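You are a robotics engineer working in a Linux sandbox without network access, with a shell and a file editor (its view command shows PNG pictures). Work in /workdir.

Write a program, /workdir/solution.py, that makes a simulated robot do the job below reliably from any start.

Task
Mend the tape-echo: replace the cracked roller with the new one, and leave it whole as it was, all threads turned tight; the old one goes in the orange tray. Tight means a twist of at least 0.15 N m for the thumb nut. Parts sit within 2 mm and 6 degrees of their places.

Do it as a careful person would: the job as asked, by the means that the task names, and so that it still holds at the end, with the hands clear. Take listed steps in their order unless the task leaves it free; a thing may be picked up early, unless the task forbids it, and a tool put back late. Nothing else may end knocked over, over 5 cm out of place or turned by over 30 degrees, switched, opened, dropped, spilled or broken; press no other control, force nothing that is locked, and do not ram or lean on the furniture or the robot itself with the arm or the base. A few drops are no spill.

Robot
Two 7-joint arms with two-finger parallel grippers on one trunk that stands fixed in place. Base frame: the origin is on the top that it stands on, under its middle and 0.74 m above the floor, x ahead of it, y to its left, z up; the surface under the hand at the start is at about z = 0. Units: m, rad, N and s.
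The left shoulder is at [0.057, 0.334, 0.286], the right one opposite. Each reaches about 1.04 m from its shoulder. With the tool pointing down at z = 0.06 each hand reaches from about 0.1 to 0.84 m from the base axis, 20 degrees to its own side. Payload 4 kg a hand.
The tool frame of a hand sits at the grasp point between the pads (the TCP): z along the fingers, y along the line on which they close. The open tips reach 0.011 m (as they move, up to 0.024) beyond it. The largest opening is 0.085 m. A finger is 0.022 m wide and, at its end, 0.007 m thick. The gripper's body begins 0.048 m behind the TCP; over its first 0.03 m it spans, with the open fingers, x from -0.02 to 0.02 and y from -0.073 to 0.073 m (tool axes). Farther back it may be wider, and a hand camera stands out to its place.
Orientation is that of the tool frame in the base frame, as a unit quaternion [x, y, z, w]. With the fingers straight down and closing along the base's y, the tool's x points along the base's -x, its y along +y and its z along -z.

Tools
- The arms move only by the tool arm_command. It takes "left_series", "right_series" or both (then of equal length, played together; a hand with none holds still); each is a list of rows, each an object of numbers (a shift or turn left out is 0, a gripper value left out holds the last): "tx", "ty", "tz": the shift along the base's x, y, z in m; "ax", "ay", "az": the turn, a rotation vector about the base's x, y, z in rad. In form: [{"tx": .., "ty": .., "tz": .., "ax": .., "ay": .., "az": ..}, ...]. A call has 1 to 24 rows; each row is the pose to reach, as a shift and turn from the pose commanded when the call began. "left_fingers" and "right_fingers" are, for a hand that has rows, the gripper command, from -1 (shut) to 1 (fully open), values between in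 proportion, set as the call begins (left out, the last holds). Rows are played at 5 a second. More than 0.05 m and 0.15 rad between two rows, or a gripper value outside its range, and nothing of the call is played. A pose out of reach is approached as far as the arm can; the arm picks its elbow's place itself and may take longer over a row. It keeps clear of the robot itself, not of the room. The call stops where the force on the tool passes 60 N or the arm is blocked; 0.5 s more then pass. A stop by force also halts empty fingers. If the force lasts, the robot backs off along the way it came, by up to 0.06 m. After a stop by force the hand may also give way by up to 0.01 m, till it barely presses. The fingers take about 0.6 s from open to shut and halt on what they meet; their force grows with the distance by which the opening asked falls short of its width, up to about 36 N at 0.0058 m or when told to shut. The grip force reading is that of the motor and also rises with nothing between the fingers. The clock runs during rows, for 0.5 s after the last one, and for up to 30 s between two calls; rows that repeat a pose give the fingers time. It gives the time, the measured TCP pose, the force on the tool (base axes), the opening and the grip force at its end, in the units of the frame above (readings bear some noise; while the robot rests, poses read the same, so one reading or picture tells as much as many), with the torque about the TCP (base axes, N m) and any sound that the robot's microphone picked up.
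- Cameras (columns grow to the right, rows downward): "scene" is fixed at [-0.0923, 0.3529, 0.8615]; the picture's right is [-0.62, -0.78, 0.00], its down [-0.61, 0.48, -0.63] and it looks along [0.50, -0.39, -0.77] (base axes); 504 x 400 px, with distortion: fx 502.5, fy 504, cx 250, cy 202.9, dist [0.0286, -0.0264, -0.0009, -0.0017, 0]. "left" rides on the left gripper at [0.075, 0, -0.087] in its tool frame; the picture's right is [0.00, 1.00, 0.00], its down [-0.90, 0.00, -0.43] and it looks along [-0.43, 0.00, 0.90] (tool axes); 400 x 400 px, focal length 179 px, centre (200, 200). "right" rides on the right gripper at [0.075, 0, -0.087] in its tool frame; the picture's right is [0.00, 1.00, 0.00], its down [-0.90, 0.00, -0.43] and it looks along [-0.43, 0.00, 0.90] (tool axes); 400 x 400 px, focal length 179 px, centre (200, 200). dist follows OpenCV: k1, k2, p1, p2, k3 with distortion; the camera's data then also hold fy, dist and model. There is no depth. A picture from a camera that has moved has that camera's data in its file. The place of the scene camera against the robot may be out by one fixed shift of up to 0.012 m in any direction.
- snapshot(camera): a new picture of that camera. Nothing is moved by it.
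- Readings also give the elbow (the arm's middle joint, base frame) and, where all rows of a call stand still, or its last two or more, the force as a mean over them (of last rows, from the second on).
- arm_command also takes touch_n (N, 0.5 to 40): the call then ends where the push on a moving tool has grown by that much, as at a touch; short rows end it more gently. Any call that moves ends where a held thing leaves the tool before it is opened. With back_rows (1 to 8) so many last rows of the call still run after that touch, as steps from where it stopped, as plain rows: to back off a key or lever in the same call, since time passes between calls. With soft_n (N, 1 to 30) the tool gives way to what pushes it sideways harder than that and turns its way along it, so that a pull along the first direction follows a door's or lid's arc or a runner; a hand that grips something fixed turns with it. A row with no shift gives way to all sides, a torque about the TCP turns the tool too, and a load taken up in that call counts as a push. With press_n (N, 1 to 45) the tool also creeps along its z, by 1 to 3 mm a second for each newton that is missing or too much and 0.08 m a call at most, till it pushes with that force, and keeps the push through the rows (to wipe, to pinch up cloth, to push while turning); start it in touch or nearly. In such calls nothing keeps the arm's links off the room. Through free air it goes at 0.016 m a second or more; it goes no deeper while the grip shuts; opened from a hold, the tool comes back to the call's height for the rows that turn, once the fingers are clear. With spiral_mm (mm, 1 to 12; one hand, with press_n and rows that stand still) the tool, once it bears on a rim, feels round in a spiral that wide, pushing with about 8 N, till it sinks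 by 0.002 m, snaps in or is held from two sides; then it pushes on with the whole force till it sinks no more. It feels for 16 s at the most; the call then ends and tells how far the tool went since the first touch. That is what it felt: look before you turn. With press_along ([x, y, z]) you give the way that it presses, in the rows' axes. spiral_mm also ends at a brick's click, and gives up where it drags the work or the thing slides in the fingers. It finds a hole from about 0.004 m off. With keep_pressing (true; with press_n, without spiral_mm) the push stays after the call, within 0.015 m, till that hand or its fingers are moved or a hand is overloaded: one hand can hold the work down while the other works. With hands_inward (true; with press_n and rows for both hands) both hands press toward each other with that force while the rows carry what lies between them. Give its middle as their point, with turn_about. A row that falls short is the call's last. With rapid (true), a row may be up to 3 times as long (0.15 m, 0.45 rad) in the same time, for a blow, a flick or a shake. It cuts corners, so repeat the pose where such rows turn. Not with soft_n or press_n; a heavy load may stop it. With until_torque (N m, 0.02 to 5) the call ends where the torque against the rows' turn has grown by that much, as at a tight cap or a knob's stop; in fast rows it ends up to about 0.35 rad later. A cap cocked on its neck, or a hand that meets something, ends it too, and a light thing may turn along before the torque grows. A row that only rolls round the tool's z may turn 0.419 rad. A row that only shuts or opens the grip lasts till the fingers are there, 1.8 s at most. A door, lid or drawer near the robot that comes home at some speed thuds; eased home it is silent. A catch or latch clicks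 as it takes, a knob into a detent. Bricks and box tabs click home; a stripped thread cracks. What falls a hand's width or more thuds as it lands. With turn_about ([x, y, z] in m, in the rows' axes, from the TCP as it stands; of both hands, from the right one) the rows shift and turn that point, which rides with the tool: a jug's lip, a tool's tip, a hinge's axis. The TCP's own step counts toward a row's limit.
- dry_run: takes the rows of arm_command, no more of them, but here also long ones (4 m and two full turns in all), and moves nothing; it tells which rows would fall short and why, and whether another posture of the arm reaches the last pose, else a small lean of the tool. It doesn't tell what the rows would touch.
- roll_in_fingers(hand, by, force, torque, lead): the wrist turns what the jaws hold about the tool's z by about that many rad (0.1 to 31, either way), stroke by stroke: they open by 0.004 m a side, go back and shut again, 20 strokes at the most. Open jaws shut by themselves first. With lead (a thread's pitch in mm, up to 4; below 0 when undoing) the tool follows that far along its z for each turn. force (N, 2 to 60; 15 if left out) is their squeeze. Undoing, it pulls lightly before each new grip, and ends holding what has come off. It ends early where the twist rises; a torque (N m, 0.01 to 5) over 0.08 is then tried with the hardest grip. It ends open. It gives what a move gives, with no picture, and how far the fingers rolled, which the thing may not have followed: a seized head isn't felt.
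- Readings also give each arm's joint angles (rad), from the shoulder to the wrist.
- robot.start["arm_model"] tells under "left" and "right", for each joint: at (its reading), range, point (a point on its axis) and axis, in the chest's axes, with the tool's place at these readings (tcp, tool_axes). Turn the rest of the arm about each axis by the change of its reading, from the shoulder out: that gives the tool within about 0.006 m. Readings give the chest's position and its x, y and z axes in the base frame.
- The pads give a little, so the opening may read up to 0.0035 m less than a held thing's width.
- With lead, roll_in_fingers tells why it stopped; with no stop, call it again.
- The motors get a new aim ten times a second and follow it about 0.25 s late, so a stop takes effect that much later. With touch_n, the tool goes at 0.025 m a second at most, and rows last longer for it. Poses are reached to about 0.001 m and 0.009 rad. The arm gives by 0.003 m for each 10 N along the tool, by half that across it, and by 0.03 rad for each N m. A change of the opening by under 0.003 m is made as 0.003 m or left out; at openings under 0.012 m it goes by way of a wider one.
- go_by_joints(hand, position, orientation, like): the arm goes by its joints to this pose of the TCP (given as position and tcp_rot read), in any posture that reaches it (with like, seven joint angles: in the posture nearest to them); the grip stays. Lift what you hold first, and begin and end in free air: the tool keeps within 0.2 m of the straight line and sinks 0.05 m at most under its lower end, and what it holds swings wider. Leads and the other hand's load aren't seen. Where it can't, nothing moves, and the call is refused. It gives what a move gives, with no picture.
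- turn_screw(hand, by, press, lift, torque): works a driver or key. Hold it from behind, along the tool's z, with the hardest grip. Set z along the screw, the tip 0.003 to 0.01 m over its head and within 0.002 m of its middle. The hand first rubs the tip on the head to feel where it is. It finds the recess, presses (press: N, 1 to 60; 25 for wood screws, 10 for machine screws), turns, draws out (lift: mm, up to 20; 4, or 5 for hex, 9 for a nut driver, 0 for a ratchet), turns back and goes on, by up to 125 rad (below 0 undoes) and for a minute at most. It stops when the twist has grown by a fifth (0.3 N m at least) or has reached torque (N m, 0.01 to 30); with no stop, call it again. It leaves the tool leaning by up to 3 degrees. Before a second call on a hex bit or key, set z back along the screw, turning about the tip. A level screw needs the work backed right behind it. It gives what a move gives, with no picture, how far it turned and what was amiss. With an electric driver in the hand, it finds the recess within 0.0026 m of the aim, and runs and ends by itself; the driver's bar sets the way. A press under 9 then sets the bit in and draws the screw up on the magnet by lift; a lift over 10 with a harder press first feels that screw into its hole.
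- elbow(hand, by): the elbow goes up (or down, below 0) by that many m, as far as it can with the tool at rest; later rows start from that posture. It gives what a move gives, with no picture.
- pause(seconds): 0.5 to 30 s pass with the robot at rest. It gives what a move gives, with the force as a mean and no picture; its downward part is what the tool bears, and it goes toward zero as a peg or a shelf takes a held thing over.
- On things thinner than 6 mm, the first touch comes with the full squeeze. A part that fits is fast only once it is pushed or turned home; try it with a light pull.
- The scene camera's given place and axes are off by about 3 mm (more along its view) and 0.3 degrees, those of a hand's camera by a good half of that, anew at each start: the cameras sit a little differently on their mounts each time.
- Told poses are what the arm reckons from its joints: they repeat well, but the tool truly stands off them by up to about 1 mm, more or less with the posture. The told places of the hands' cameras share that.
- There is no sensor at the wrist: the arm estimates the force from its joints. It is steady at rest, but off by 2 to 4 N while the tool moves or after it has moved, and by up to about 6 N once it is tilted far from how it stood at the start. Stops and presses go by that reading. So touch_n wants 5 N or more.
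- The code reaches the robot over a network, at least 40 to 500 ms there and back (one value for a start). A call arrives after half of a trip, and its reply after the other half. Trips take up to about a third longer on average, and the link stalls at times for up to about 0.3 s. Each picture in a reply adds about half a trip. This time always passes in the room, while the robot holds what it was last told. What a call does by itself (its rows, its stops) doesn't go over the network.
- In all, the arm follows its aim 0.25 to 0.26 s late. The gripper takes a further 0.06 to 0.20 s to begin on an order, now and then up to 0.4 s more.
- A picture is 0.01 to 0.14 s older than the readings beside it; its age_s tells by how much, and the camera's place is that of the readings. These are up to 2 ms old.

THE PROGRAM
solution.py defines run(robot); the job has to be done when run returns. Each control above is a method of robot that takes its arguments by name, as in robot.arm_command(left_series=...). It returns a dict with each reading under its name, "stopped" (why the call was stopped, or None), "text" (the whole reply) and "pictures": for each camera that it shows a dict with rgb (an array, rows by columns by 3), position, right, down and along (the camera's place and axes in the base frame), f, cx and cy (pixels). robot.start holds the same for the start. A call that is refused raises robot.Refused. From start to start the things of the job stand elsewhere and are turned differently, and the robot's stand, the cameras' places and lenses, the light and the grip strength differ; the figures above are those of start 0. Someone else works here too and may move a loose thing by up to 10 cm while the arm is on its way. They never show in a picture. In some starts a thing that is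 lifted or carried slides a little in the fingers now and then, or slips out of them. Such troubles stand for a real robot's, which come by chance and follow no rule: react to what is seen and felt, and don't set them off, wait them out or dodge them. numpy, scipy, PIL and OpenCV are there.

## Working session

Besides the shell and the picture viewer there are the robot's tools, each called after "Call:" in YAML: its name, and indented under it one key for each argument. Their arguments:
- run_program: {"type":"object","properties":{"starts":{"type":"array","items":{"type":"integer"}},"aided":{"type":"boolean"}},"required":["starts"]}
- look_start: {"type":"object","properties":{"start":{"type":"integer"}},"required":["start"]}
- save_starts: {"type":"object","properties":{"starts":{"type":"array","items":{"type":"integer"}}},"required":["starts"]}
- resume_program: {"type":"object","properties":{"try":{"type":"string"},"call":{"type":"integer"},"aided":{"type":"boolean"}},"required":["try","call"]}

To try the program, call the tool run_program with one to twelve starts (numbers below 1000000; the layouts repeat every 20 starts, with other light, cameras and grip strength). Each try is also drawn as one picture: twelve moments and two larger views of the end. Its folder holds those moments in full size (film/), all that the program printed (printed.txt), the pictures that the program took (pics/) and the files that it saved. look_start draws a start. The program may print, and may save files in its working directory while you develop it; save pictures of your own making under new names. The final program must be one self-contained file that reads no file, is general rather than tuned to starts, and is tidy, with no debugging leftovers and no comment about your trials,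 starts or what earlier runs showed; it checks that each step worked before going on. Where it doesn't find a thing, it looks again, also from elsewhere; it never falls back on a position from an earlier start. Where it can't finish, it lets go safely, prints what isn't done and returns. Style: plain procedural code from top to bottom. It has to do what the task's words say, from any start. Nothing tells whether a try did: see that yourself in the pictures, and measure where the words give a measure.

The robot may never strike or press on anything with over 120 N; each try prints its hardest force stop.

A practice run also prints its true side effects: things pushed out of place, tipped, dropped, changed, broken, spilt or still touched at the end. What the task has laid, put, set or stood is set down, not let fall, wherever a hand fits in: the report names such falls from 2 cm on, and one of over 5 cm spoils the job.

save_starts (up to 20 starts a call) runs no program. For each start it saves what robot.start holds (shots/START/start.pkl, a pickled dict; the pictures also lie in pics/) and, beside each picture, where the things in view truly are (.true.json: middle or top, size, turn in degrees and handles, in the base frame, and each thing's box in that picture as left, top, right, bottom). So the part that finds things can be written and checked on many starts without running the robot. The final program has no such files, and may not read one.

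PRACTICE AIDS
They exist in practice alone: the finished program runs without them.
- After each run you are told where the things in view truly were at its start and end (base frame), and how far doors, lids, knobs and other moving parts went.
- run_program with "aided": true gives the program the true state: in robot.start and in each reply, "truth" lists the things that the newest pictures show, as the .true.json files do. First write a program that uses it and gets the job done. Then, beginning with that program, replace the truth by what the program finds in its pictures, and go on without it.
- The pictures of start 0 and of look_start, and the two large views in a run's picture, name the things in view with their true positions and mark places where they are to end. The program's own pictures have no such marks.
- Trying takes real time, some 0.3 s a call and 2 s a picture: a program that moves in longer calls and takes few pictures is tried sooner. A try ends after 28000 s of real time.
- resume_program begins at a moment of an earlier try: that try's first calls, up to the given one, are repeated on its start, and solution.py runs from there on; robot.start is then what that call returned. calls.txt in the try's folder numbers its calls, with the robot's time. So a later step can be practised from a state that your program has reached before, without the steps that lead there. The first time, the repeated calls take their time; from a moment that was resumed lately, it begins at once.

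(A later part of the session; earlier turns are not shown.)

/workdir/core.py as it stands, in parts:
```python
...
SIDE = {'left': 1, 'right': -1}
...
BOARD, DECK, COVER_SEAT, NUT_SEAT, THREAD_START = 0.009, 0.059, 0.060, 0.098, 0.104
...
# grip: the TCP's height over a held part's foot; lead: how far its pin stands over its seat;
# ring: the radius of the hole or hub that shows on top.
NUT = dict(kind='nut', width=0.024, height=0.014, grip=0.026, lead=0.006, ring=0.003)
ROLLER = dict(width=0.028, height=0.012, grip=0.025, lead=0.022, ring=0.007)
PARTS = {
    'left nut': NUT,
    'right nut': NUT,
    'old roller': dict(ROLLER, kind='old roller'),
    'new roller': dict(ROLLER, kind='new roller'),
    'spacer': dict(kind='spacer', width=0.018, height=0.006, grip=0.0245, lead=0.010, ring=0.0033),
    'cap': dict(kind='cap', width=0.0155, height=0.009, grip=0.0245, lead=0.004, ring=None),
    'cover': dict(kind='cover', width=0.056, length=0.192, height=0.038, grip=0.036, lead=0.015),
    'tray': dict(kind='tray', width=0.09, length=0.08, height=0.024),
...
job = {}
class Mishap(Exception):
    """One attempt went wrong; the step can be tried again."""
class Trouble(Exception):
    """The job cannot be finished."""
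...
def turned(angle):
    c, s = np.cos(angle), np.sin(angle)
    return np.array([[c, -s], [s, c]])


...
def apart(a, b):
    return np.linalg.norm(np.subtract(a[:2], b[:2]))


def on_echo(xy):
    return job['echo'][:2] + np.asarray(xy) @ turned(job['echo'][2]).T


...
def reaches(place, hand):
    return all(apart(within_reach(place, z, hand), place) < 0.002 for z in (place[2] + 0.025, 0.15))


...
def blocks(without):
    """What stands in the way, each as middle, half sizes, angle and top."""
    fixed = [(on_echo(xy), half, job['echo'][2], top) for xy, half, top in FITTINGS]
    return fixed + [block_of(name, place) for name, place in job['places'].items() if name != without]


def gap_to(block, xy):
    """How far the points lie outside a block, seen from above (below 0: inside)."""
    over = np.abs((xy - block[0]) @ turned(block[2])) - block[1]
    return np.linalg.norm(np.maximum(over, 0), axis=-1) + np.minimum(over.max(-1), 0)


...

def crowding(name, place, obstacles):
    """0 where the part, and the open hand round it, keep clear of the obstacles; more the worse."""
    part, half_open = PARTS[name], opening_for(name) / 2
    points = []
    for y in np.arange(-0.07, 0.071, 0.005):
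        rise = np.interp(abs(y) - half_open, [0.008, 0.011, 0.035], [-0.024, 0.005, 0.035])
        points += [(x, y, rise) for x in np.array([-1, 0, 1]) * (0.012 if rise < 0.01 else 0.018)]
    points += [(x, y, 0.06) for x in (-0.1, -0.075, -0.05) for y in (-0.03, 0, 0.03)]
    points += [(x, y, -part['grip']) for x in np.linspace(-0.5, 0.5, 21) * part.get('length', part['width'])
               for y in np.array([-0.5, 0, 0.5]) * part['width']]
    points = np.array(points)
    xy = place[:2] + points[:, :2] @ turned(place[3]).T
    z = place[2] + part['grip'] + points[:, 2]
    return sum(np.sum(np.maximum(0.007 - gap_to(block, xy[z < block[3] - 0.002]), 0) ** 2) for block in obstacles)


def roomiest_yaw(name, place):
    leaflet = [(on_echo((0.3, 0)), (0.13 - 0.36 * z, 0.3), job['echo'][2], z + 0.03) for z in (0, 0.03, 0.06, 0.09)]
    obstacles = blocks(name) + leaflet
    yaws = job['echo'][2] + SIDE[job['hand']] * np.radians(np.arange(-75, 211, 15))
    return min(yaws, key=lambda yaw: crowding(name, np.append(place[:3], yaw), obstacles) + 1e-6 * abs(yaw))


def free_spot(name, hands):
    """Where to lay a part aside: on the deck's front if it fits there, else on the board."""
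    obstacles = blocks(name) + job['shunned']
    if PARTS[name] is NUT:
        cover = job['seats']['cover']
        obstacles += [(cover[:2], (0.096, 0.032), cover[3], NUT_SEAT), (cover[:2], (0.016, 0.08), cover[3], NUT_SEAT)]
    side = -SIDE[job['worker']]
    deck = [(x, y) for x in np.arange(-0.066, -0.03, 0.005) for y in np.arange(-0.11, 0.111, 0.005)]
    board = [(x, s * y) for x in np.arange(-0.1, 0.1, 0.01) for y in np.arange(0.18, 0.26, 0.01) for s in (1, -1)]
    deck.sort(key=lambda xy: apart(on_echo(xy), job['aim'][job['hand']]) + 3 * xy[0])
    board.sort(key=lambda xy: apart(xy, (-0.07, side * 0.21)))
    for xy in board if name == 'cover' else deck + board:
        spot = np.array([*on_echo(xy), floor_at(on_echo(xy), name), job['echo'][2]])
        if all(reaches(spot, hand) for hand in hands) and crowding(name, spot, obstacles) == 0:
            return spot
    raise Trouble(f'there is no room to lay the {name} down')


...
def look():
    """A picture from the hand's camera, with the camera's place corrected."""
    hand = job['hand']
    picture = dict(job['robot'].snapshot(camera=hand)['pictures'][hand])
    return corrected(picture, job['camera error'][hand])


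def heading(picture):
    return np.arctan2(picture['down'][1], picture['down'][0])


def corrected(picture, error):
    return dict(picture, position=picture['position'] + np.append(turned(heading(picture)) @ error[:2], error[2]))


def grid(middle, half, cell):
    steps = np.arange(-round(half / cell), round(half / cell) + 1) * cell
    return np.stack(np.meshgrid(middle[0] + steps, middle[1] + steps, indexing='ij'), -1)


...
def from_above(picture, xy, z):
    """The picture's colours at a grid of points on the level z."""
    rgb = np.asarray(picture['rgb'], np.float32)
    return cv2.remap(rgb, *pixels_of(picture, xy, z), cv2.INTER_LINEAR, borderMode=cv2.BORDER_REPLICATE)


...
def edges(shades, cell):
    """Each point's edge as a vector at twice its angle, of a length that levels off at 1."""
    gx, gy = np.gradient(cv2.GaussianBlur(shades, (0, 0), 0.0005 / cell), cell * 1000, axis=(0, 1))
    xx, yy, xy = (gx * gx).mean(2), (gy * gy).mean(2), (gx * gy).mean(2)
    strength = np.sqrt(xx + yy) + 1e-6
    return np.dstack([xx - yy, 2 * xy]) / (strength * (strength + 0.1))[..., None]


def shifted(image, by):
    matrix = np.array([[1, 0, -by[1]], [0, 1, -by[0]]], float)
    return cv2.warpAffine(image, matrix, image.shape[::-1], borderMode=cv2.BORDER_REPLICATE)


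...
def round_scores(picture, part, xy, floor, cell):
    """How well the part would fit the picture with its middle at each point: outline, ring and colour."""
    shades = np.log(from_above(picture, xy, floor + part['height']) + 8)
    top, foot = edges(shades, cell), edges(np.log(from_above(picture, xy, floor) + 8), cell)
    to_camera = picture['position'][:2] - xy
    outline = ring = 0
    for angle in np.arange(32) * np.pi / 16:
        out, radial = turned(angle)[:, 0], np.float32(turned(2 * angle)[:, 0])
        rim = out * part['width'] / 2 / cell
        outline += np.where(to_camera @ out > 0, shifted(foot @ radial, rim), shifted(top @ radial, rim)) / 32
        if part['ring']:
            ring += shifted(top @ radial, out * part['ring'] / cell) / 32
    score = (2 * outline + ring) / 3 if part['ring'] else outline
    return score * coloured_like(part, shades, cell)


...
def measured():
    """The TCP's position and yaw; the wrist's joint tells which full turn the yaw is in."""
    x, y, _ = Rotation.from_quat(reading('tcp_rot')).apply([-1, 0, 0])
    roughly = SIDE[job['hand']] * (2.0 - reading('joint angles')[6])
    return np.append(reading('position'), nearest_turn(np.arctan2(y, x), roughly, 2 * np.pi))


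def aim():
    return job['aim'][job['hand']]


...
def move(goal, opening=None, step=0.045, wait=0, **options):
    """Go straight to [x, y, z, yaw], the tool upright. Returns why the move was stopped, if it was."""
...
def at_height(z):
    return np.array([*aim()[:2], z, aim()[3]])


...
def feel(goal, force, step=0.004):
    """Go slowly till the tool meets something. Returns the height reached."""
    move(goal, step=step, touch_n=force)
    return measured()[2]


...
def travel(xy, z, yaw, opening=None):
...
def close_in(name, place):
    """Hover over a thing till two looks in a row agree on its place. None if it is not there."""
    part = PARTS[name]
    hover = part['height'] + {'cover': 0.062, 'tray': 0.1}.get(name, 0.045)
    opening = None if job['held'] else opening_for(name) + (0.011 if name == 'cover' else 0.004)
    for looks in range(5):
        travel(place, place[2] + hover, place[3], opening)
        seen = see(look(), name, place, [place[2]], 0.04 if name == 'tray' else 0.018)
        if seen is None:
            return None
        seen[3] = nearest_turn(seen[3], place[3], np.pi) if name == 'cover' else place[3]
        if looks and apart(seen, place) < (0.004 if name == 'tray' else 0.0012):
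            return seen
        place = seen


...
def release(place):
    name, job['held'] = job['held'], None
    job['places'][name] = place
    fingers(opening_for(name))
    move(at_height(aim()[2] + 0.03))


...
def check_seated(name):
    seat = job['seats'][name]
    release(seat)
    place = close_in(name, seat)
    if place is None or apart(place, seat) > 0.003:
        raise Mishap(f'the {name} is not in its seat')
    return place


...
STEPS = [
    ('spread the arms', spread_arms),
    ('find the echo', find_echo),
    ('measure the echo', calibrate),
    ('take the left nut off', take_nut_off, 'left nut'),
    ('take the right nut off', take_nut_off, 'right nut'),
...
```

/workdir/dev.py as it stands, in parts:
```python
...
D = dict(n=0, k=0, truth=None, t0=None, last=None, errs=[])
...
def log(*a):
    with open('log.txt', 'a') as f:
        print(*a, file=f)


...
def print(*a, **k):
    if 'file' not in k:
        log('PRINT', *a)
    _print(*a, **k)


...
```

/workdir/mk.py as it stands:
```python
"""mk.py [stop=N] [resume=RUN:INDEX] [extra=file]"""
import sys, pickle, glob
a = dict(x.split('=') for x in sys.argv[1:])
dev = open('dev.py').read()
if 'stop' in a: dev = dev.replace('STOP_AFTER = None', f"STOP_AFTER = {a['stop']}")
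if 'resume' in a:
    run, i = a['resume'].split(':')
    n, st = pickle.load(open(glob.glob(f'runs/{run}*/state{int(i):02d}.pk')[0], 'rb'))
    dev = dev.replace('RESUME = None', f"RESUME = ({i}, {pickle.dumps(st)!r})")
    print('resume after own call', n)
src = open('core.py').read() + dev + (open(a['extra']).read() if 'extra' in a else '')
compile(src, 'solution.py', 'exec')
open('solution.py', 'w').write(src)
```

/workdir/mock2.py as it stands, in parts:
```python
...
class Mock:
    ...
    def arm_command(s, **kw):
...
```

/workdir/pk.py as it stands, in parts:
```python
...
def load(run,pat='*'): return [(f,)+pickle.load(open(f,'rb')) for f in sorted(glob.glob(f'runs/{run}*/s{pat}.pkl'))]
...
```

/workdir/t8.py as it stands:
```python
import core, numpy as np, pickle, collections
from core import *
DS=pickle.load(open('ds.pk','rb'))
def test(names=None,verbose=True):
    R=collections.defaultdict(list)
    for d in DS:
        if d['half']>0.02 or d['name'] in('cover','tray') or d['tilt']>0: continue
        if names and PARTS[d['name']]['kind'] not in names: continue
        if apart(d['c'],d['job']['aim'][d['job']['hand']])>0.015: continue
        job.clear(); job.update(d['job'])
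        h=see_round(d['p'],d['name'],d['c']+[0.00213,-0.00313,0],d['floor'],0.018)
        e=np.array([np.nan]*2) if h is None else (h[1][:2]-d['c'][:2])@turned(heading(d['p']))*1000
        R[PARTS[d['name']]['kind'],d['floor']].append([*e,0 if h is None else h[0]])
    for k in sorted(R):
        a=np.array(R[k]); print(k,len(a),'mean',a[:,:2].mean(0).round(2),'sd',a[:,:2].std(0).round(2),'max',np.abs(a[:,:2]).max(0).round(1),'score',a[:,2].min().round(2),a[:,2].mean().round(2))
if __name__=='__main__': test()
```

```bash
cd /workdir; python3 - <<'E'
s=open('core.py').read()
def rep(a,b):
    global s
    assert s.count(a)==1,(s.count(a),a)
    s=s.replace(a,b)
rep("""# ring: the radius of the hole or hub that shows on top.
NUT = dict(kind='nut', width=0.024, height=0.014, grip=0.026, lead=0.006, ring=0.003)
ROLLER = dict(width=0.028, height=0.012, grip=0.025, lead=0.022, ring=0.007)""",
"""# hem: the height of its rim's lower edge; ring: the radius of the hole or hub that shows on top.
NUT = dict(kind='nut', width=0.0236, height=0.014, grip=0.026, lead=0.006, hem=0.009, ring=0.004)
ROLLER = dict(width=0.0276, height=0.012, grip=0.025, lead=0.022, hem=0.001, ring=0.007)""")
rep("width=0.018, height=0.006, grip=0.0245, lead=0.010, ring=0.0033)","width=0.0184, height=0.006, grip=0.0245, lead=0.010, hem=0.002, ring=None)")
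rep("width=0.0155, height=0.009, grip=0.0245, lead=0.004, ring=None)","width=0.0154, height=0.009, grip=0.0245, lead=0.004, hem=0.001, ring=None)")
rep("grip=0.036, lead=0.015","grip=0.036, lead=0.023")
rep("edges(np.log(from_above(picture, xy, floor) + 8), cell)","edges(np.log(from_above(picture, xy, floor + part['hem']) + 8), cell)")
rep("def crowding(name, place, obstacles):","def crowding(name, place, obstacles, margin):")
rep("np.maximum(0.007 - gap_to(block","np.maximum(margin - gap_to(block")
rep("crowding(name, np.append(place[:3], yaw), obstacles) + 1e-6","crowding(name, np.append(place[:3], yaw), obstacles, 0.008) + 1e-6")
a=s.index("    side = -SIDE[job['worker']]"); b=s.index("    raise Trouble(f'there is no room")
s=s[:a]+'''    side = -SIDE[job['worker']]
    deck = [(x, y, DECK) for x in np.arange(-0.068, -0.05, 0.004) for y in np.arange(-0.11, 0.111, 0.005)]
    board = [(x, s * y, BOARD) for x in np.arange(-0.1, 0.1, 0.01) for y in np.arange(0.18, 0.26, 0.01) for s in (1, -1)]
    deck.sort(key=lambda at: apart(on_echo(at[:2]), aim()) + 3 * at[0])
    board.sort(key=lambda at: apart(at, (-0.07, side * 0.21)))
    for x, y, floor in board if name == 'cover' else deck + board:
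        spot = np.array([*on_echo((x, y)), floor, job['echo'][2]])
        if all(reaches(spot, hand) for hand in hands) and crowding(name, spot, obstacles, 0.012) == 0:
            return spot
'''+s[b:]
rep("""        if looks and apart(seen, place) < (0.004 if name == 'tray' else 0.0012):
            return seen""","""        if looks and apart(seen, place) < (0.004 if name == 'tray' else 0.002):
            return (seen + place) / 2""")
rep("""    seat = job['seats'][name]
    release(seat)
    place = close_in(name, seat)
    if place is None or apart(place, seat) > 0.003:
        raise Mishap(f'the {name} is not in its seat')
    return place
""","""    seat = np.append(measured()[:2], job['seats'][name][2:])
    release(seat)
    place = close_in(name, seat)
    if place is None or apart(place, seat) > 0.005:
        raise Mishap(f'the {name} is not in its seat')
    job['places'][name] = place
""")
open('core.py','w').write(s)
E
python3 t8.py
cat > x1.py <<'E'


_seat_part = seat_part
def rows_of(ps):
    return [dict(tx=float(p[0]), ty=float(p[1]), az=float(p[2])) for p in ps]

def probe(name):
    seat = job['seats'][name].copy(); level = seat[2] + 0.036; hand = job['hand']
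    log('SEAT', seat.round(4), np.degrees(seat[3]))
    travel(seat, level + 0.03, seat[3])
    def put(o):
        g = np.array([seat[0] + o[0] / 1000, seat[1] + o[1] / 1000, level + 0.027, seat[3] + np.radians(o[2])])
        move(at_height(level + 0.027)); move(g)
        return g
    def rep(tag, o):
        m = measured()
        log(f'   PROBE {tag} {o} at', ((m[:2] - seat[:2]) * 1000).round(1), np.degrees(m[3] - seat[3]).round(2), 'z', round((m[2] - level) * 1000, 1))
    for o in [(0, 0, 0), (1, 0, 0), (-1, 0, 0), (2, 0, 0), (-2, 0, 0), (0, 1, 0), (0, -1, 0), (0, 2, 0), (0, -2, 0), (0, 0, .6), (0, 0, -.6), (0, 0, 1.2), (0, 0, -1.2)]:
        g = put(o); rep('before', o)
        feel([*g[:2], level + 0.008, g[3]], 6, step=0.003); rep('touch', o)
    for o in [(0, 0, 1.5), (2, 0, 0), (1, 2.2, -1), (-3, -1, 0.5)]:
        g = put(o)
        feel([*g[:2], level + 0.008, g[3]], 6, step=0.003); rep('touch', o)
        for along in (0, 1.5, -3, 4.5, -6):
            if measured()[2] < level + 0.01: break
            a = np.radians([.6, 1.2, 1.8, 2.4, 1.8, 1.2, .6, 0, -.6, -1.2, -1.8, -2.4, -1.8, -1.2, -.6, 0, 0])
            job['reading'] = job['robot'].arm_command(**{hand + '_series': rows_of([(0, along / 1000, x) for x in a])}, press_n=6)
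            job['aim'][hand] = aim() + [0, along / 1000, 0, 0]; job['aim'][hand][2] = measured()[2] - 0.002
            rep('sweep', o)
        look(); log('   TRUTH', [(t['name'], t['centre'], t['yaw']) for t in D['truth'] if t['name'] in ('tape echo', 'head cover')])
    put((0, 0, 0))

def seat_part(name):
    if name == 'cover' and not D.get('probed'):
        D['probed'] = True
        probe(name)
    _seat_part(name)
STEPS[:] = [tuple(seat_part if x is _seat_part else x for x in s) for s in STEPS]
E
python3 mk.py extra=x1.py; for k in 0 8 2 17; do timeout 200 python3 mock2.py $k v | grep -E "Trying|Stopped|mended|calls|Error|!!!|touch_n': 7" | cut -c1-75 | head -7; done
```

```text
('cap', 0.059) 10 mean [0.35 0.43] sd [0.25 0.4 ] max [0.5 1.3] score 0.63 0.7
('cap', 0.082) 14 mean [-0.49  0.31] sd [0.47 0.8 ] max [1.5 1.7] score 0.45 0.55
('new roller', 0.009) 9 mean [-0.7  -0.13] sd [1.81 1.18] max [5.8 3. ] score 0.65 0.7
('new roller', 0.064) 8 mean [-0.14  0.35] sd [0.53 0.51] max [0.8 1.2] score 0.59 0.62
('nut', 0.059) 10 mean [0.77 0.23] sd [0.19 0.6 ] max [0.9 1.3] score 0.36 0.44
('nut', 0.098) 35 mean [0.56 0.48] sd [0.44 0.67] max [1.3 1.7] score 0.52 0.61
('old roller', 0.013) 8 mean [-0.27  0.14] sd [0.56 0.37] max [0.9 0.7] score 0.54 0.59
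('old roller', 0.064) 8 mean [-0.19  0.32] sd [0.54 0.61] max [1.  1.4] score 0.5 0.54
('spacer', 0.059) 8 mean [-0.57  0.27] sd [0.56 0.57] max [1.5 1.3] score 0.61 0.68
('spacer', 0.076) 36 mean [ 0.15 -0.38] sd [0.45 0.56] max [1.  1.7] score 0.51 0.61
TypeError: 'NoneType' object is not iterable
calls 276 clock 367.3999999999995
47 [85.8|8452] arm_ l n7 [0.205, -0.19, 0.035] y=-0.0 l=0.0 F=[0.0, 0.0, 0.
82 [161.3|8452] arm_ l n7 [0.245, -0.19, 0.035] y=-0.0 l=0.0 F=[0.0, 0.0, 0
101 [180.4|8452] arm_ l n7 [0.315, 0.24, 0.045] y=0.0 l=0.0 F=[0.0, 0.0, 0.
116 [196.9|8452] arm_ l n7 [0.207, -0.025, 0.0835] y=0.0 l=0.0 F=[0.0, 0.0,
132 [213.7|8452] arm_ l n7 [0.207, -0.065, 0.0835] y=0.0 l=0.0 F=[0.0, 0.0,
TypeError: 'NoneType' object is not iterable
calls 277 clock 368.9999999999995
49 [87.1|8454] arm_ r n7 [0.205, 0.13, 0.035] y=-0.0 l=0.0 F=[0.0, 0.0, 0.0
84 [163.8|8454] arm_ r n7 [0.245, 0.13, 0.035] y=-0.0 l=0.0 F=[0.0, 0.0, 0.
103 [182.9|8454] arm_ r n7 [0.365, 0.13, 0.045] y=0.0 l=0.0 F=[0.0, 0.0, 0.
118 [199.4|8454] arm_ r n7 [0.207, -0.125, 0.0835] y=0.0 l=0.0 F=[0.0, 0.0,
133 [215.3|8454] arm_ r n7 [0.207, -0.085, 0.0835] y=0.0 l=0.0 F=[0.0, 0.0,
TypeError: 'NoneType' object is not iterable
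calls 278 clock 367.4999999999995
49 [86.7|8455] arm_ l n7 [0.205, -0.09, 0.035] y=-0.0 l=0.0 F=[0.0, 0.0, 0.
84 [162.2|8456] arm_ l n7 [0.245, -0.09, 0.035] y=-0.0 l=0.0 F=[0.0, 0.0, 0
103 [181.1|8456] arm_ l n7 [0.335, 0.32, 0.045] y=0.0 l=0.0 F=[0.0, 0.0, 0.
118 [197.4|8456] arm_ l n7 [0.207, 0.075, 0.0835] y=0.0 l=0.0 F=[0.0, 0.0, 
134 [214.2|8456] arm_ l n7 [0.207, 0.035, 0.0835] y=0.0 l=0.0 F=[0.0, 0.0, 
TypeError: 'NoneType' object is not iterable
calls 278 clock 368.29999999999956
49 [86.7|8457] arm_ l n7 [0.255, -0.14, 0.035] y=-0.0 l=0.0 F=[0.0, 0.0, 0.
84 [162.2|8458] arm_ l n7 [0.295, -0.14, 0.035] y=-0.0 l=0.0 F=[0.0, 0.0, 0
103 [181.3|8458] arm_ l n7 [0.325, 0.3, 0.045] y=0.0 l=0.0 F=[0.0, 0.0, 0.0
118 [197.8|8458] arm_ l n7 [0.257, 0.025, 0.0835] y=0.0 l=0.0 F=[0.0, 0.0, 
134 [214.6|8458] arm_ l n7 [0.257, -0.015, 0.0835] y=0.0 l=0.0 F=[0.0, 0.0,
```

```bash
cd /workdir; python3 - <<'E'
s=open('core.py').read()
def rep(a,b):
    global s
    assert s.count(a)==1,(s.count(a),a)
    s=s.replace(a,b)
rep("""        obstacles += [(cover[:2], (0.096, 0.032), cover[3], NUT_SEAT), (cover[:2], (0.016, 0.08), cover[3], NUT_SEAT)]""",
"""        obstacles.append((cover[:2], (0.016, 0.08), cover[3], NUT_SEAT))  # where the fingers take the cover""")
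open('core.py','w').write(s)
E
cat > t11.py <<'E'
import core, numpy as np, pickle, collections
from core import *
DS=pickle.load(open('ds.pk','rb'))
cell=0.0004
def scores(d,r,ht,hf,rr,mode,w):
    p=d['p']; xy=grid(d['c'],0.018+r,cell); floor=d['floor']
    top=edges(np.log(from_above(p,xy,floor+ht)+8),cell); foot=edges(np.log(from_above(p,xy,floor+hf)+8),cell)
    to_camera=p['position'][:2]-d['c'][:2]; outline=ring=0
    for angle in np.arange(32)*np.pi/16:
        out,radial=turned(angle)[:,0],np.float32(turned(2*angle)[:,0])
        t=shifted(top@radial,out*r/cell); f=shifted(foot@radial,out*r/cell)
        outline+=(t if to_camera@out<0 or mode=='top' else f if mode=='foot' else np.maximum(t,f) if mode=='max' else (t+f)/2)/32
        ring+=shifted(top@radial,out*rr/cell)/32
    s=(1-w)*outline+w*ring
    s=s*(np.abs(xy-d['c'][:2]).max(2)<0.018)
    dist=np.linalg.norm(xy-d['c'][:2],axis=2)
    b=np.unravel_index((s*(dist<0.003)).argmax(),s.shape)
    return s[b],(s*(dist>0.004)).max(),*((xy[b]-d['c'][:2])@turned(heading(p))*1000)
S=[d for d in DS if 'nut' in d['name'] and d['half']<0.02 and d['tilt']==0]
S=[d for d in S if d['floor']<0.07]+[d for d in S if d['floor']>0.07][::3]
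fl=np.array([d['floor'] for d in S])
for hf,mode in ((0,'top'),(0.003,'foot'),(0.005,'foot'),(0.007,'foot'),(0.009,'foot'),(0.005,'max'),(0.005,'mean')):
  for rr,w in ((0.003,1/3),(0.0035,1/3),(0.004,1/3)):
    a=np.array([scores(d,0.0118,0.014,hf,rr,mode,w) for d in S])
    print(hf,mode,rr,*[f"| {a[fl==z].mean(0).round(2)} min {a[fl==z,0].min():.2f} gap {(a[fl==z,0]-a[fl==z,1]).min():.2f}" for z in np.unique(fl)])
E
python3 t11.py
```

```text
0 top 0.003 | [ 0.48  0.2  -0.64  0.04] min 0.37 gap 0.18 | [ 0.58  0.22 -0.4  -0.27] min 0.53 gap 0.30
0 top 0.0035 | [ 0.47  0.2  -0.72  0.08] min 0.39 gap 0.21 | [ 0.63  0.23 -0.43  0.23] min 0.58 gap 0.36
0 top 0.004 | [0.44 0.19 0.16 0.28] min 0.36 gap 0.20 | [ 0.6   0.24 -0.6   0.3 ] min 0.54 gap 0.30
0.003 foot 0.003 | [ 0.5   0.17 -0.28  0.16] min 0.41 gap 0.23 | [ 0.46  0.31 -0.17  0.13] min 0.43 gap 0.09
0.003 foot 0.0035 | [ 0.48  0.17 -0.32  0.2 ] min 0.42 gap 0.24 | [ 0.51  0.31 -0.27  0.3 ] min 0.47 gap 0.16
0.003 foot 0.004 | [0.49 0.17 0.4  0.4 ] min 0.43 gap 0.26 | [0.5  0.31 0.33 0.47] min 0.46 gap 0.14
0.005 foot 0.003 | [ 0.53  0.17 -0.48  0.2 ] min 0.44 gap 0.25 | [ 0.46  0.29 -0.23  0.17] min 0.42 gap 0.09
0.005 foot 0.0035 | [ 0.51  0.18 -0.48  0.16] min 0.46 gap 0.27 | [ 0.51  0.29 -0.2   0.43] min 0.48 gap 0.16
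0.005 foot 0.004 | [0.47 0.18 0.04 0.28] min 0.42 gap 0.22 | [0.5  0.28 0.2  0.5 ] min 0.44 gap 0.14
0.007 foot 0.003 | [ 0.51  0.18 -0.76  0.16] min 0.42 gap 0.26 | [ 0.47  0.27  0.53 -0.17] min 0.43 gap 0.10
0.007 foot 0.0035 | [ 0.5   0.18 -0.76  0.24] min 0.45 gap 0.28 | [0.52 0.25 0.7  0.4 ] min 0.46 gap 0.17
0.007 foot 0.004 | [ 0.44  0.19 -0.72  0.2 ] min 0.41 gap 0.20 | [0.55 0.24 1.17 0.47] min 0.45 gap 0.19
0.009 foot 0.003 | [ 0.44  0.18 -0.92  0.16] min 0.35 gap 0.18 | [ 0.55  0.23  0.37 -0.23] min 0.48 gap 0.21
0.009 foot 0.0035 | [ 0.43  0.19 -0.72  0.16] min 0.37 gap 0.17 | [0.57 0.23 0.57 0.37] min 0.48 gap 0.24
0.009 foot 0.004 | [0.44 0.19 0.76 0.32] min 0.36 gap 0.19 | [0.61 0.23 0.6  0.43] min 0.52 gap 0.29
0.005 max 0.003 | [ 0.55  0.22 -0.52  0.2 ] min 0.47 gap 0.23 | [ 0.59  0.31 -0.33 -0.1 ] min 0.56 gap 0.23
0.005 max 0.0035 | [ 0.53  0.22 -0.52  0.2 ] min 0.48 gap 0.25 | [ 0.64  0.3  -0.43  0.23] min 0.60 gap 0.27
0.005 max 0.004 | [ 0.5   0.23 -0.04  0.32] min 0.45 gap 0.21 | [ 0.62  0.3  -0.57  0.27] min 0.58 gap 0.26
0.005 mean 0.003 | [ 0.5   0.18 -0.56  0.08] min 0.41 gap 0.22 | [ 0.51  0.24 -0.3  -0.  ] min 0.47 gap 0.19
0.005 mean 0.0035 | [ 0.49  0.18 -0.6   0.16] min 0.43 gap 0.25 | [ 0.57  0.24 -0.43  0.23] min 0.53 gap 0.26
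0.005 mean 0.004 | [0.45 0.18 0.16 0.32] min 0.39 gap 0.23 | [ 0.54  0.24 -0.37  0.3 ] min 0.50 gap 0.24
```

```bash
cd /workdir; python3 - <<'E'
s=open('core.py').read()
def rep(a,b):
    global s
    assert s.count(a)==1,(s.count(a),a)
    s=s.replace(a,b)
rep("hem=0.009, ring=0.004","hem=0.005, ring=0.0035")
rep("""        outline += np.where(to_camera @ out > 0, shifted(foot @ radial, rim), shifted(top @ radial, rim)) / 32
""","""        outline += np.maximum(shifted(top @ radial, rim), (to_camera @ out > 0) * shifted(foot @ radial, rim)) / 32
""")
open('core.py','w').write(s)
E
python3 t8.py; sed -i "s/for t in D\['truth'\] if/for t in D['truth'] or [] if/" x1.py; python3 mk.py extra=x1.py; for k in 0 8 2 17; do timeout 200 python3 mock2.py $k v | grep -E "Trying|Stopped|mended|calls|Error|!!!|touch_n': 7" | cut -c1-55 | head -8; done
```

```text
('cap', 0.059) 10 mean [0.35 0.39] sd [0.25 0.42] max [0.5 1.3] score 0.64 0.71
('cap', 0.082) 14 mean [-0.73  0.22] sd [0.61 0.79] max [1.9 1.7] score 0.48 0.58
('new roller', 0.009) 9 mean [-0.7  -0.17] sd [1.81 1.19] max [5.8 3. ] score 0.65 0.7
('new roller', 0.064) 8 mean [-0.09  0.37] sd [0.51 0.55] max [0.8 1.4] score 0.6 0.64
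('nut', 0.059) 10 mean [-0.63  0.23] sd [0.12 0.51] max [0.7 0.9] score 0.48 0.54
('nut', 0.098) 35 mean [-0.46  0.39] sd [0.28 0.65] max [1.1 1.3] score 0.59 0.64
('old roller', 0.013) 8 mean [-0.27  0.14] sd [0.62 0.37] max [0.9 0.7] score 0.57 0.61
('old roller', 0.064) 8 mean [-0.25  0.34] sd [0.47 0.63] max [1.  1.4] score 0.53 0.58
('spacer', 0.059) 8 mean [-0.77  0.27] sd [0.66 0.56] max [1.9 1.3] score 0.65 0.7
('spacer', 0.076) 36 mean [ 0.13 -0.28] sd [0.56 0.63] max [1.3 1.7] score 0.55 0.64
The echo is mended.
calls 375 clock 561.9999999999983
47 [85.4|8526] arm_ l n7 [0.207, 0.1, 0.085] y=-0.0 l=0
82 [160.1|8526] arm_ l n7 [0.207, -0.06, 0.085] y=-0.0 
101 [178.6|8526] arm_ l n7 [0.205, -0.19, 0.045] y=0.0 
116 [194.5|8526] arm_ l n7 [0.207, -0.015, 0.0835] y=0.
131 [210.4|8526] arm_ l n7 [0.207, 0.025, 0.0835] y=0.0
151 [229.4|8526] arm_ l n7 [0.37, -0.205, 0.038] y=0.0 
The echo is mended.
calls 377 clock 563.4999999999984
49 [86.7|8528] arm_ r n7 [0.207, 0.0, 0.085] y=-0.0 l=0
84 [162.4|8528] arm_ r n7 [0.205, 0.13, 0.035] y=-0.0 l
103 [181.3|8528] arm_ r n7 [0.325, 0.13, 0.045] y=0.0 l
118 [197.6|8528] arm_ r n7 [0.207, -0.125, 0.0835] y=0.
133 [213.5|8528] arm_ r n7 [0.207, -0.085, 0.0835] y=0.
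153 [232.5|8528] arm_ r n7 [0.37, -0.305, 0.038] y=0.0 
The echo is mended.
calls 378 clock 566.1999999999983
49 [86.3|8530] arm_ l n7 [0.207, 0.06, 0.085] y=-0.0 l=
84 [160.6|8530] arm_ l n7 [0.207, 0.01, 0.085] y=-0.0 l
103 [179.1|8530] arm_ l n7 [0.205, -0.09, 0.045] y=0.0 
118 [195.0|8530] arm_ l n7 [0.207, 0.105, 0.0835] y=0.0
134 [212.6|8530] arm_ l n7 [0.325, 0.31, 0.0335] y=0.0 
154 [232.2|8530] arm_ l n7 [0.37, -0.105, 0.038] y=0.0 
The echo is mended.
calls 377 clock 562.8999999999983
49 [86.3|8531] arm_ l n7 [0.257, 0.15, 0.085] y=-0.0 l=
84 [161.0|8531] arm_ l n7 [0.257, -0.01, 0.085] y=-0.0 
103 [179.5|8532] arm_ l n7 [0.255, -0.14, 0.045] y=0.0 
118 [195.4|8532] arm_ l n7 [0.257, 0.035, 0.0835] y=0.0
133 [211.3|8532] arm_ l n7 [0.257, 0.075, 0.0835] y=0.0
153 [230.3|8532] arm_ l n7 [0.42, -0.155, 0.038] y=0.0 
```

```bash
cd /workdir; python3 - <<'E'
s=open('core.py').read()
a=s.index("def free_spot"); b=s.index("    raise Trouble(f'there is no room")
s=s[:a]+'''def free_spot(name, hands):
    """Where to lay a part aside: on the front of the deck or before the echo, else beside the echo."""
    obstacles = blocks(name) + job['shunned']
    if PARTS[name] is NUT:
        cover = job['seats']['cover']
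        obstacles.append((cover[:2], (0.016, 0.08), cover[3], NUT_SEAT))  # where the fingers take the cover
    row = sorted(np.arange(-0.11, 0.111, 0.005), key=lambda y: apart(on_echo((0, y)), aim()))
    front = [(-0.067, y, DECK) for y in row] + [(-0.117, y, BOARD) for y in row]
    sides = [(x, s * y, BOARD) for x in np.arange(-0.1, 0.1, 0.01) for y in np.arange(0.18, 0.26, 0.01) for s in (1, -1)]
    sides.sort(key=lambda at: apart(at, (-0.07, -SIDE[job['worker']] * 0.21)))
    for x, y, floor in sides if name == 'cover' else front + sides:
        spot = np.array([*on_echo((x, y)), floor, job['echo'][2]])
        if all(reaches(spot, hand) for hand in hands) and crowding(name, spot, obstacles, 0.012) == 0:
            return spot
'''+s[b:]
open('core.py','w').write(s)
E
python3 mk.py extra=x1.py; for k in 8 2 1; do timeout 200 python3 mock2.py $k v | grep -E "Trying|Stopped|mended|calls|Error|!!!|touch_n': 7" | cut -c1-55 | head -7; done
```

```text
The echo is mended.
calls 377 clock 561.8999999999984
49 [86.7|8554] arm_ r n7 [0.208, 0.0, 0.085] y=-0.0 l=0
84 [161.8|8554] arm_ r n7 [0.158, -0.08, 0.035] y=-0.0 
103 [180.5|8554] arm_ r n7 [0.205, 0.13, 0.045] y=0.0 l
118 [196.8|8554] arm_ r n7 [0.208, -0.125, 0.0835] y=0.
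133 [212.7|8554] arm_ r n7 [0.208, -0.085, 0.0835] y=0.
The echo is mended.
calls 377 clock 563.4999999999983
49 [86.3|8556] arm_ l n7 [0.208, 0.06, 0.085] y=-0.0 l=
84 [160.6|8556] arm_ l n7 [0.208, 0.01, 0.085] y=-0.0 l
103 [179.1|8556] arm_ l n7 [0.205, -0.09, 0.045] y=0.0 
118 [195.0|8556] arm_ l n7 [0.208, 0.105, 0.0835] y=0.0
133 [211.1|8556] arm_ l n7 [0.158, 0.075, 0.0335] y=0.0
The echo is mended.
calls 375 clock 559.3999999999983
47 [85.2|8557] arm_ r n7 [0.208, 0.05, 0.085] y=-0.0 l=
82 [159.9|8557] arm_ r n7 [0.208, -0.11, 0.085] y=-0.0 
101 [178.4|8558] arm_ r n7 [0.205, 0.18, 0.045] y=0.0 l
116 [194.7|8558] arm_ r n7 [0.208, -0.065, 0.0835] y=0.
131 [210.6|8558] arm_ r n7 [0.208, -0.025, 0.0835] y=0.
```

Call:
run_program:
  starts: [48,42,31,45]
  aided: true

```text
start 48: the program ran to its end; ended at 749 s after 399 calls; force stops 0; side effects: none; picture: runs/013_start48/film.png
truly, at the start (base frame, m): new roller middle [0.414, 0.06, 0.015], turned -91.0 degrees; head cover middle [0.263, -0.08, 0.079], turned -90.0 degrees; thumb nut middle [0.263, 0.002, 0.105], turned -90.0 degrees; thumb nut middle [0.263, -0.162, 0.105], turned -90.0 degrees; orange tray top [0.37, -0.305, 0.013], turned -90.0 degrees; leaflet middle [0.553, -0.104, 0.133], turned -88.0 degrees; echo repeats knob middle [0.334, -0.01, 0.067], turned to 0.0 degrees (shut -135.0, open 135.0); drum tension gauge middle [0.81, 0.11, 0.112], turned -90.0 degrees; echo speed knob middle [0.334, -0.08, 0.067], turned to 0.0 degrees (shut -135.0, open 135.0); scrap tray middle [0.37, -0.305, 0.021], turned -90.0 degrees; echo blend knob middle [0.334, -0.15, 0.067], turned to 0.0 degrees (shut -135.0, open 135.0); tape echo middle [0.275, -0.08, 0.06],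 turned -90.0 degrees; green parts board middle [0.285, -0.08, 0.005], turned -90.0 degrees
truly, at the end (base frame, m): new roller middle [0.255, -0.126, 0.07], turned -119.0 degrees; head cover middle [0.262, -0.08, 0.079], turned -89.0 degrees; thumb nut middle [0.262, 0.001, 0.105], turned -67.0 degrees; thumb nut middle [0.262, -0.163, 0.105], turned -42.0 degrees; cracked roller middle [0.376, -0.305, 0.019], turned -63.0 degrees; orange tray top [0.37, -0.305, 0.013], turned -90.0 degrees; echo blend knob middle [0.333, -0.15, 0.067], turned to -0.0 degrees (shut -135.0, open 135.0); echo speed knob middle [0.333, -0.08, 0.067], turned to -0.0 degrees (shut -135.0, open 135.0); tape echo middle [0.274, -0.081, 0.06], turned -90.0 degrees; echo repeats knob middle [0.333, -0.01, 0.067], turned to -0.0 degrees (shut -135.0, open 135.0); green parts board middle [0.285, -0.08, 0.005], turned -90.0 degrees; scrap tray middle [0.37, -0.305, 0.021], turned -90.0 degrees; leaflet middle [0.553, -0.104, 0.133], turned -88.0 degrees
truly, parts that move: echo repeats knob turns from -135 (shut) to 135 (open) degrees: 0 at the start, 0 to 0 on the way, -0 at the end; echo speed knob turns from -135 (shut) to 135 (open) degrees: 0 at the start, 0 to 0 on the way, -0 at the end; echo blend knob turns from -135 (shut) to 135 (open) degrees: 0 at the start, 0 to 0 on the way, -0 at the end
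The echo is mended.
calls 399 clock 749.4

start 42: the program ran to its end; ended at 804 s after 384 calls; force stops 0; side effects: none; picture: runs/013_start42/film.png
truly, at the start (base frame, m): new roller middle [0.397, 0.255, 0.015], turned 176.0 degrees; head cover middle [0.263, 0.12, 0.079], turned -90.0 degrees; thumb nut middle [0.263, 0.202, 0.105], turned -90.0 degrees; thumb nut middle [0.263, 0.038, 0.105], turned -90.0 degrees; orange tray top [0.37, -0.105, 0.013], turned -90.0 degrees; echo blend knob middle [0.334, 0.05, 0.067], turned to 0.0 degrees (shut -135.0, open 135.0); echo speed knob middle [0.334, 0.12, 0.067], turned to 0.0 degrees (shut -135.0, open 135.0); leaflet middle [0.547, 0.132, 0.133], turned -90.0 degrees; echo repeats knob middle [0.334, 0.19, 0.067], turned to 0.0 degrees (shut -135.0, open 135.0); tape echo middle [0.275, 0.12, 0.06], turned -90.0 degrees; scrap tray middle [0.37, -0.105, 0.021], turned -90.0 degrees; green parts board middle [0.285, 0.12, 0.005], turned -90.0 degrees; drum key middle [0.779, 0.449, 0.066], turned -70.0 degrees
truly, at the end (base frame, m): head cover middle [0.262, 0.12, 0.079], turned -90.0 degrees; thumb nut middle [0.263, 0.202, 0.105], turned -38.0 degrees; thumb nut middle [0.262, 0.038, 0.105], turned -31.0 degrees; cracked roller middle [0.373, -0.104, 0.019], turned -63.0 degrees; orange tray top [0.37, -0.105, 0.013], turned -90.0 degrees; echo blend knob middle [0.333, 0.05, 0.067], turned to 0.0 degrees (shut -135.0, open 135.0); echo speed knob middle [0.334, 0.12, 0.067], turned to 0.0 degrees (shut -135.0, open 135.0); tape echo middle [0.275, 0.12, 0.06], turned -90.0 degrees; echo repeats knob middle [0.334, 0.19, 0.067], turned to 0.0 degrees (shut -135.0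, open 135.0); green parts board middle [0.285, 0.12, 0.005], turned -90.0 degrees; scrap tray middle [0.37, -0.105, 0.021], turned -90.0 degrees; leaflet middle [0.547, 0.132, 0.133], turned -90.0 degrees
truly, parts that move: echo blend knob turns from -135 (shut) to 135 (open) degrees: 0 at the start, 0 to 0 on the way, 0 at the end; echo speed knob turns from -135 (shut) to 135 (open) degrees: 0 at the start, 0 to 0 on the way, 0 at the end; echo repeats knob turns from -135 (shut) to 135 (open) degrees: 0 at the start, 0 to 0 on the way, 0 at the end
The echo is mended.
calls 384 clock 803.7

start 31: the program ran to its end; ended at 734 s after 386 calls; force stops 0; side effects: none; picture: runs/013_start31/film.png
truly, at the start (base frame, m): new roller middle [0.461, 0.033, 0.015], turned -145.0 degrees; head cover middle [0.313, -0.08, 0.079], turned -90.0 degrees; thumb nut middle [0.313, 0.002, 0.105], turned -90.0 degrees; thumb nut middle [0.313, -0.162, 0.105], turned -90.0 degrees; orange tray top [0.42, -0.305, 0.013], turned -90.0 degrees; leaflet middle [0.615, -0.038, 0.133], turned -90.0 degrees; echo blend knob middle [0.384, -0.15, 0.067], turned to 0.0 degrees (shut -135.0, open 135.0); scrap tray middle [0.42, -0.305, 0.021], turned -90.0 degrees; echo repeats knob middle [0.384, -0.01, 0.067], turned to 0.0 degrees (shut -135.0, open 135.0); echo speed knob middle [0.384, -0.08, 0.067], turned to 0.0 degrees (shut -135.0, open 135.0); tape echo middle [0.325, -0.08, 0.06], turned -90.0 degrees; drum tension gauge middle [0.86, 0.11, 0.112], turned -90.0 degrees; green parts board middle [0.335, -0.08, 0.005], turned -90.0 degrees
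truly, at the end (base frame, m): new roller middle [0.304, -0.126, 0.07], turned -172.0 degrees; head cover middle [0.311, -0.081, 0.079], turned -90.0 degrees; thumb nut middle [0.312, 0.001, 0.105], turned -35.0 degrees; thumb nut middle [0.311, -0.163, 0.105], turned -31.0 degrees; cracked roller middle [0.423, -0.304, 0.019], turned -63.0 degrees; orange tray top [0.42, -0.305, 0.013], turned -90.0 degrees; echo blend knob middle [0.382, -0.151, 0.067], turned to 0.0 degrees (shut -135.0, open 135.0); echo speed knob middle [0.382, -0.081, 0.067], turned to 0.0 degrees (shut -135.0, open 135.0); tape echo middle [0.323, -0.081, 0.06], turned -90.0 degrees; echo repeats knob middle [0.383, -0.011, 0.067], turned to 0.0 degrees (shut -135.0, open 135.0); green parts board middle [0.335, -0.08, 0.005], turned -90.0 degrees; scrap tray middle [0.42, -0.305, 0.021], turned -90.0 degrees; leaflet middle [0.615, -0.038, 0.133], turned -90.0 degrees; label feeder middle [0.156, 0.59, 0.038], turned -90.0 degrees
truly, parts that move: echo blend knob turns from -135 (shut) to 135 (open) degrees: 0 at the start, 0 to 0 on the way, 0 at the end; echo repeats knob turns from -135 (shut) to 135 (open) degrees: 0 at the start, 0 to 0 on the way, 0 at the end; echo speed knob turns from -135 (shut) to 135 (open) degrees: 0 at the start, 0 to 0 on the way, 0 at the end
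The echo is mended.
calls 386 clock 733.5

start 45: the program ran to its end; ended at 914 s after 387 calls; force stops 0; side effects: none; picture: runs/013_start45/film.png
truly, at the start (base frame, m): new roller middle [0.396, 0.198, 0.015], turned 121.0 degrees; head cover middle [0.263, 0.02, 0.079], turned -90.0 degrees; thumb nut middle [0.263, 0.102, 0.105], turned -90.0 degrees; thumb nut middle [0.263, -0.062, 0.105], turned -90.0 degrees; orange tray top [0.37, -0.205, 0.013], turned -90.0 degrees; echo blend knob middle [0.334, -0.05, 0.067], turned to 0.0 degrees (shut -135.0, open 135.0); echo speed knob middle [0.334, 0.02, 0.067], turned to 0.0 degrees (shut -135.0, open 135.0); echo repeats knob middle [0.334, 0.09, 0.067], turned to 0.0 degrees (shut -135.0, open 135.0); leaflet middle [0.554, 0.01, 0.133], turned -89.0 degrees; tape echo middle [0.275, 0.02, 0.06], turned -90.0 degrees; scrap tray middle [0.37, -0.205, 0.021], turned -90.0 degrees; green parts board middle [0.285, 0.02, 0.005], turned -90.0 degrees
truly, at the end (base frame, m): head cover middle [0.264, 0.021, 0.079], turned -90.0 degrees; thumb nut middle [0.263, 0.102, 0.105], turned -26.0 degrees; thumb nut middle [0.263, -0.062, 0.105], turned -138.0 degrees; cracked roller middle [0.375, -0.206, 0.019], turned -63.0 degrees; orange tray top [0.37, -0.206, 0.013], turned -90.0 degrees; echo blend knob middle [0.334, -0.05, 0.067], turned to 0.0 degrees (shut -135.0, open 135.0); echo speed knob middle [0.334, 0.02, 0.067], turned to 0.0 degrees (shut -135.0, open 135.0); tape echo middle [0.275, 0.02, 0.06], turned -90.0 degrees; echo repeats knob middle [0.334, 0.09, 0.067], turned to 0.0 degrees (shut -135.0, open 135.0); green parts board middle [0.285, 0.02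, 0.005], turned -90.0 degrees; scrap tray middle [0.37, -0.206, 0.021], turned -90.0 degrees; leaflet middle [0.554, 0.01, 0.133], turned -89.0 degrees
truly, parts that move: echo blend knob turns from -135 (shut) to 135 (open) degrees: 0 at the start, 0 to 0 on the way, 0 at the end; echo speed knob turns from -135 (shut) to 135 (open) degrees: 0 at the start, 0 to 0 on the way, 0 at the end; echo repeats knob turns from -135 (shut) to 135 (open) degrees: 0 at the start, 0 to 0 on the way, 0 at the end
The echo is mended.
calls 387 clock 913.2
```

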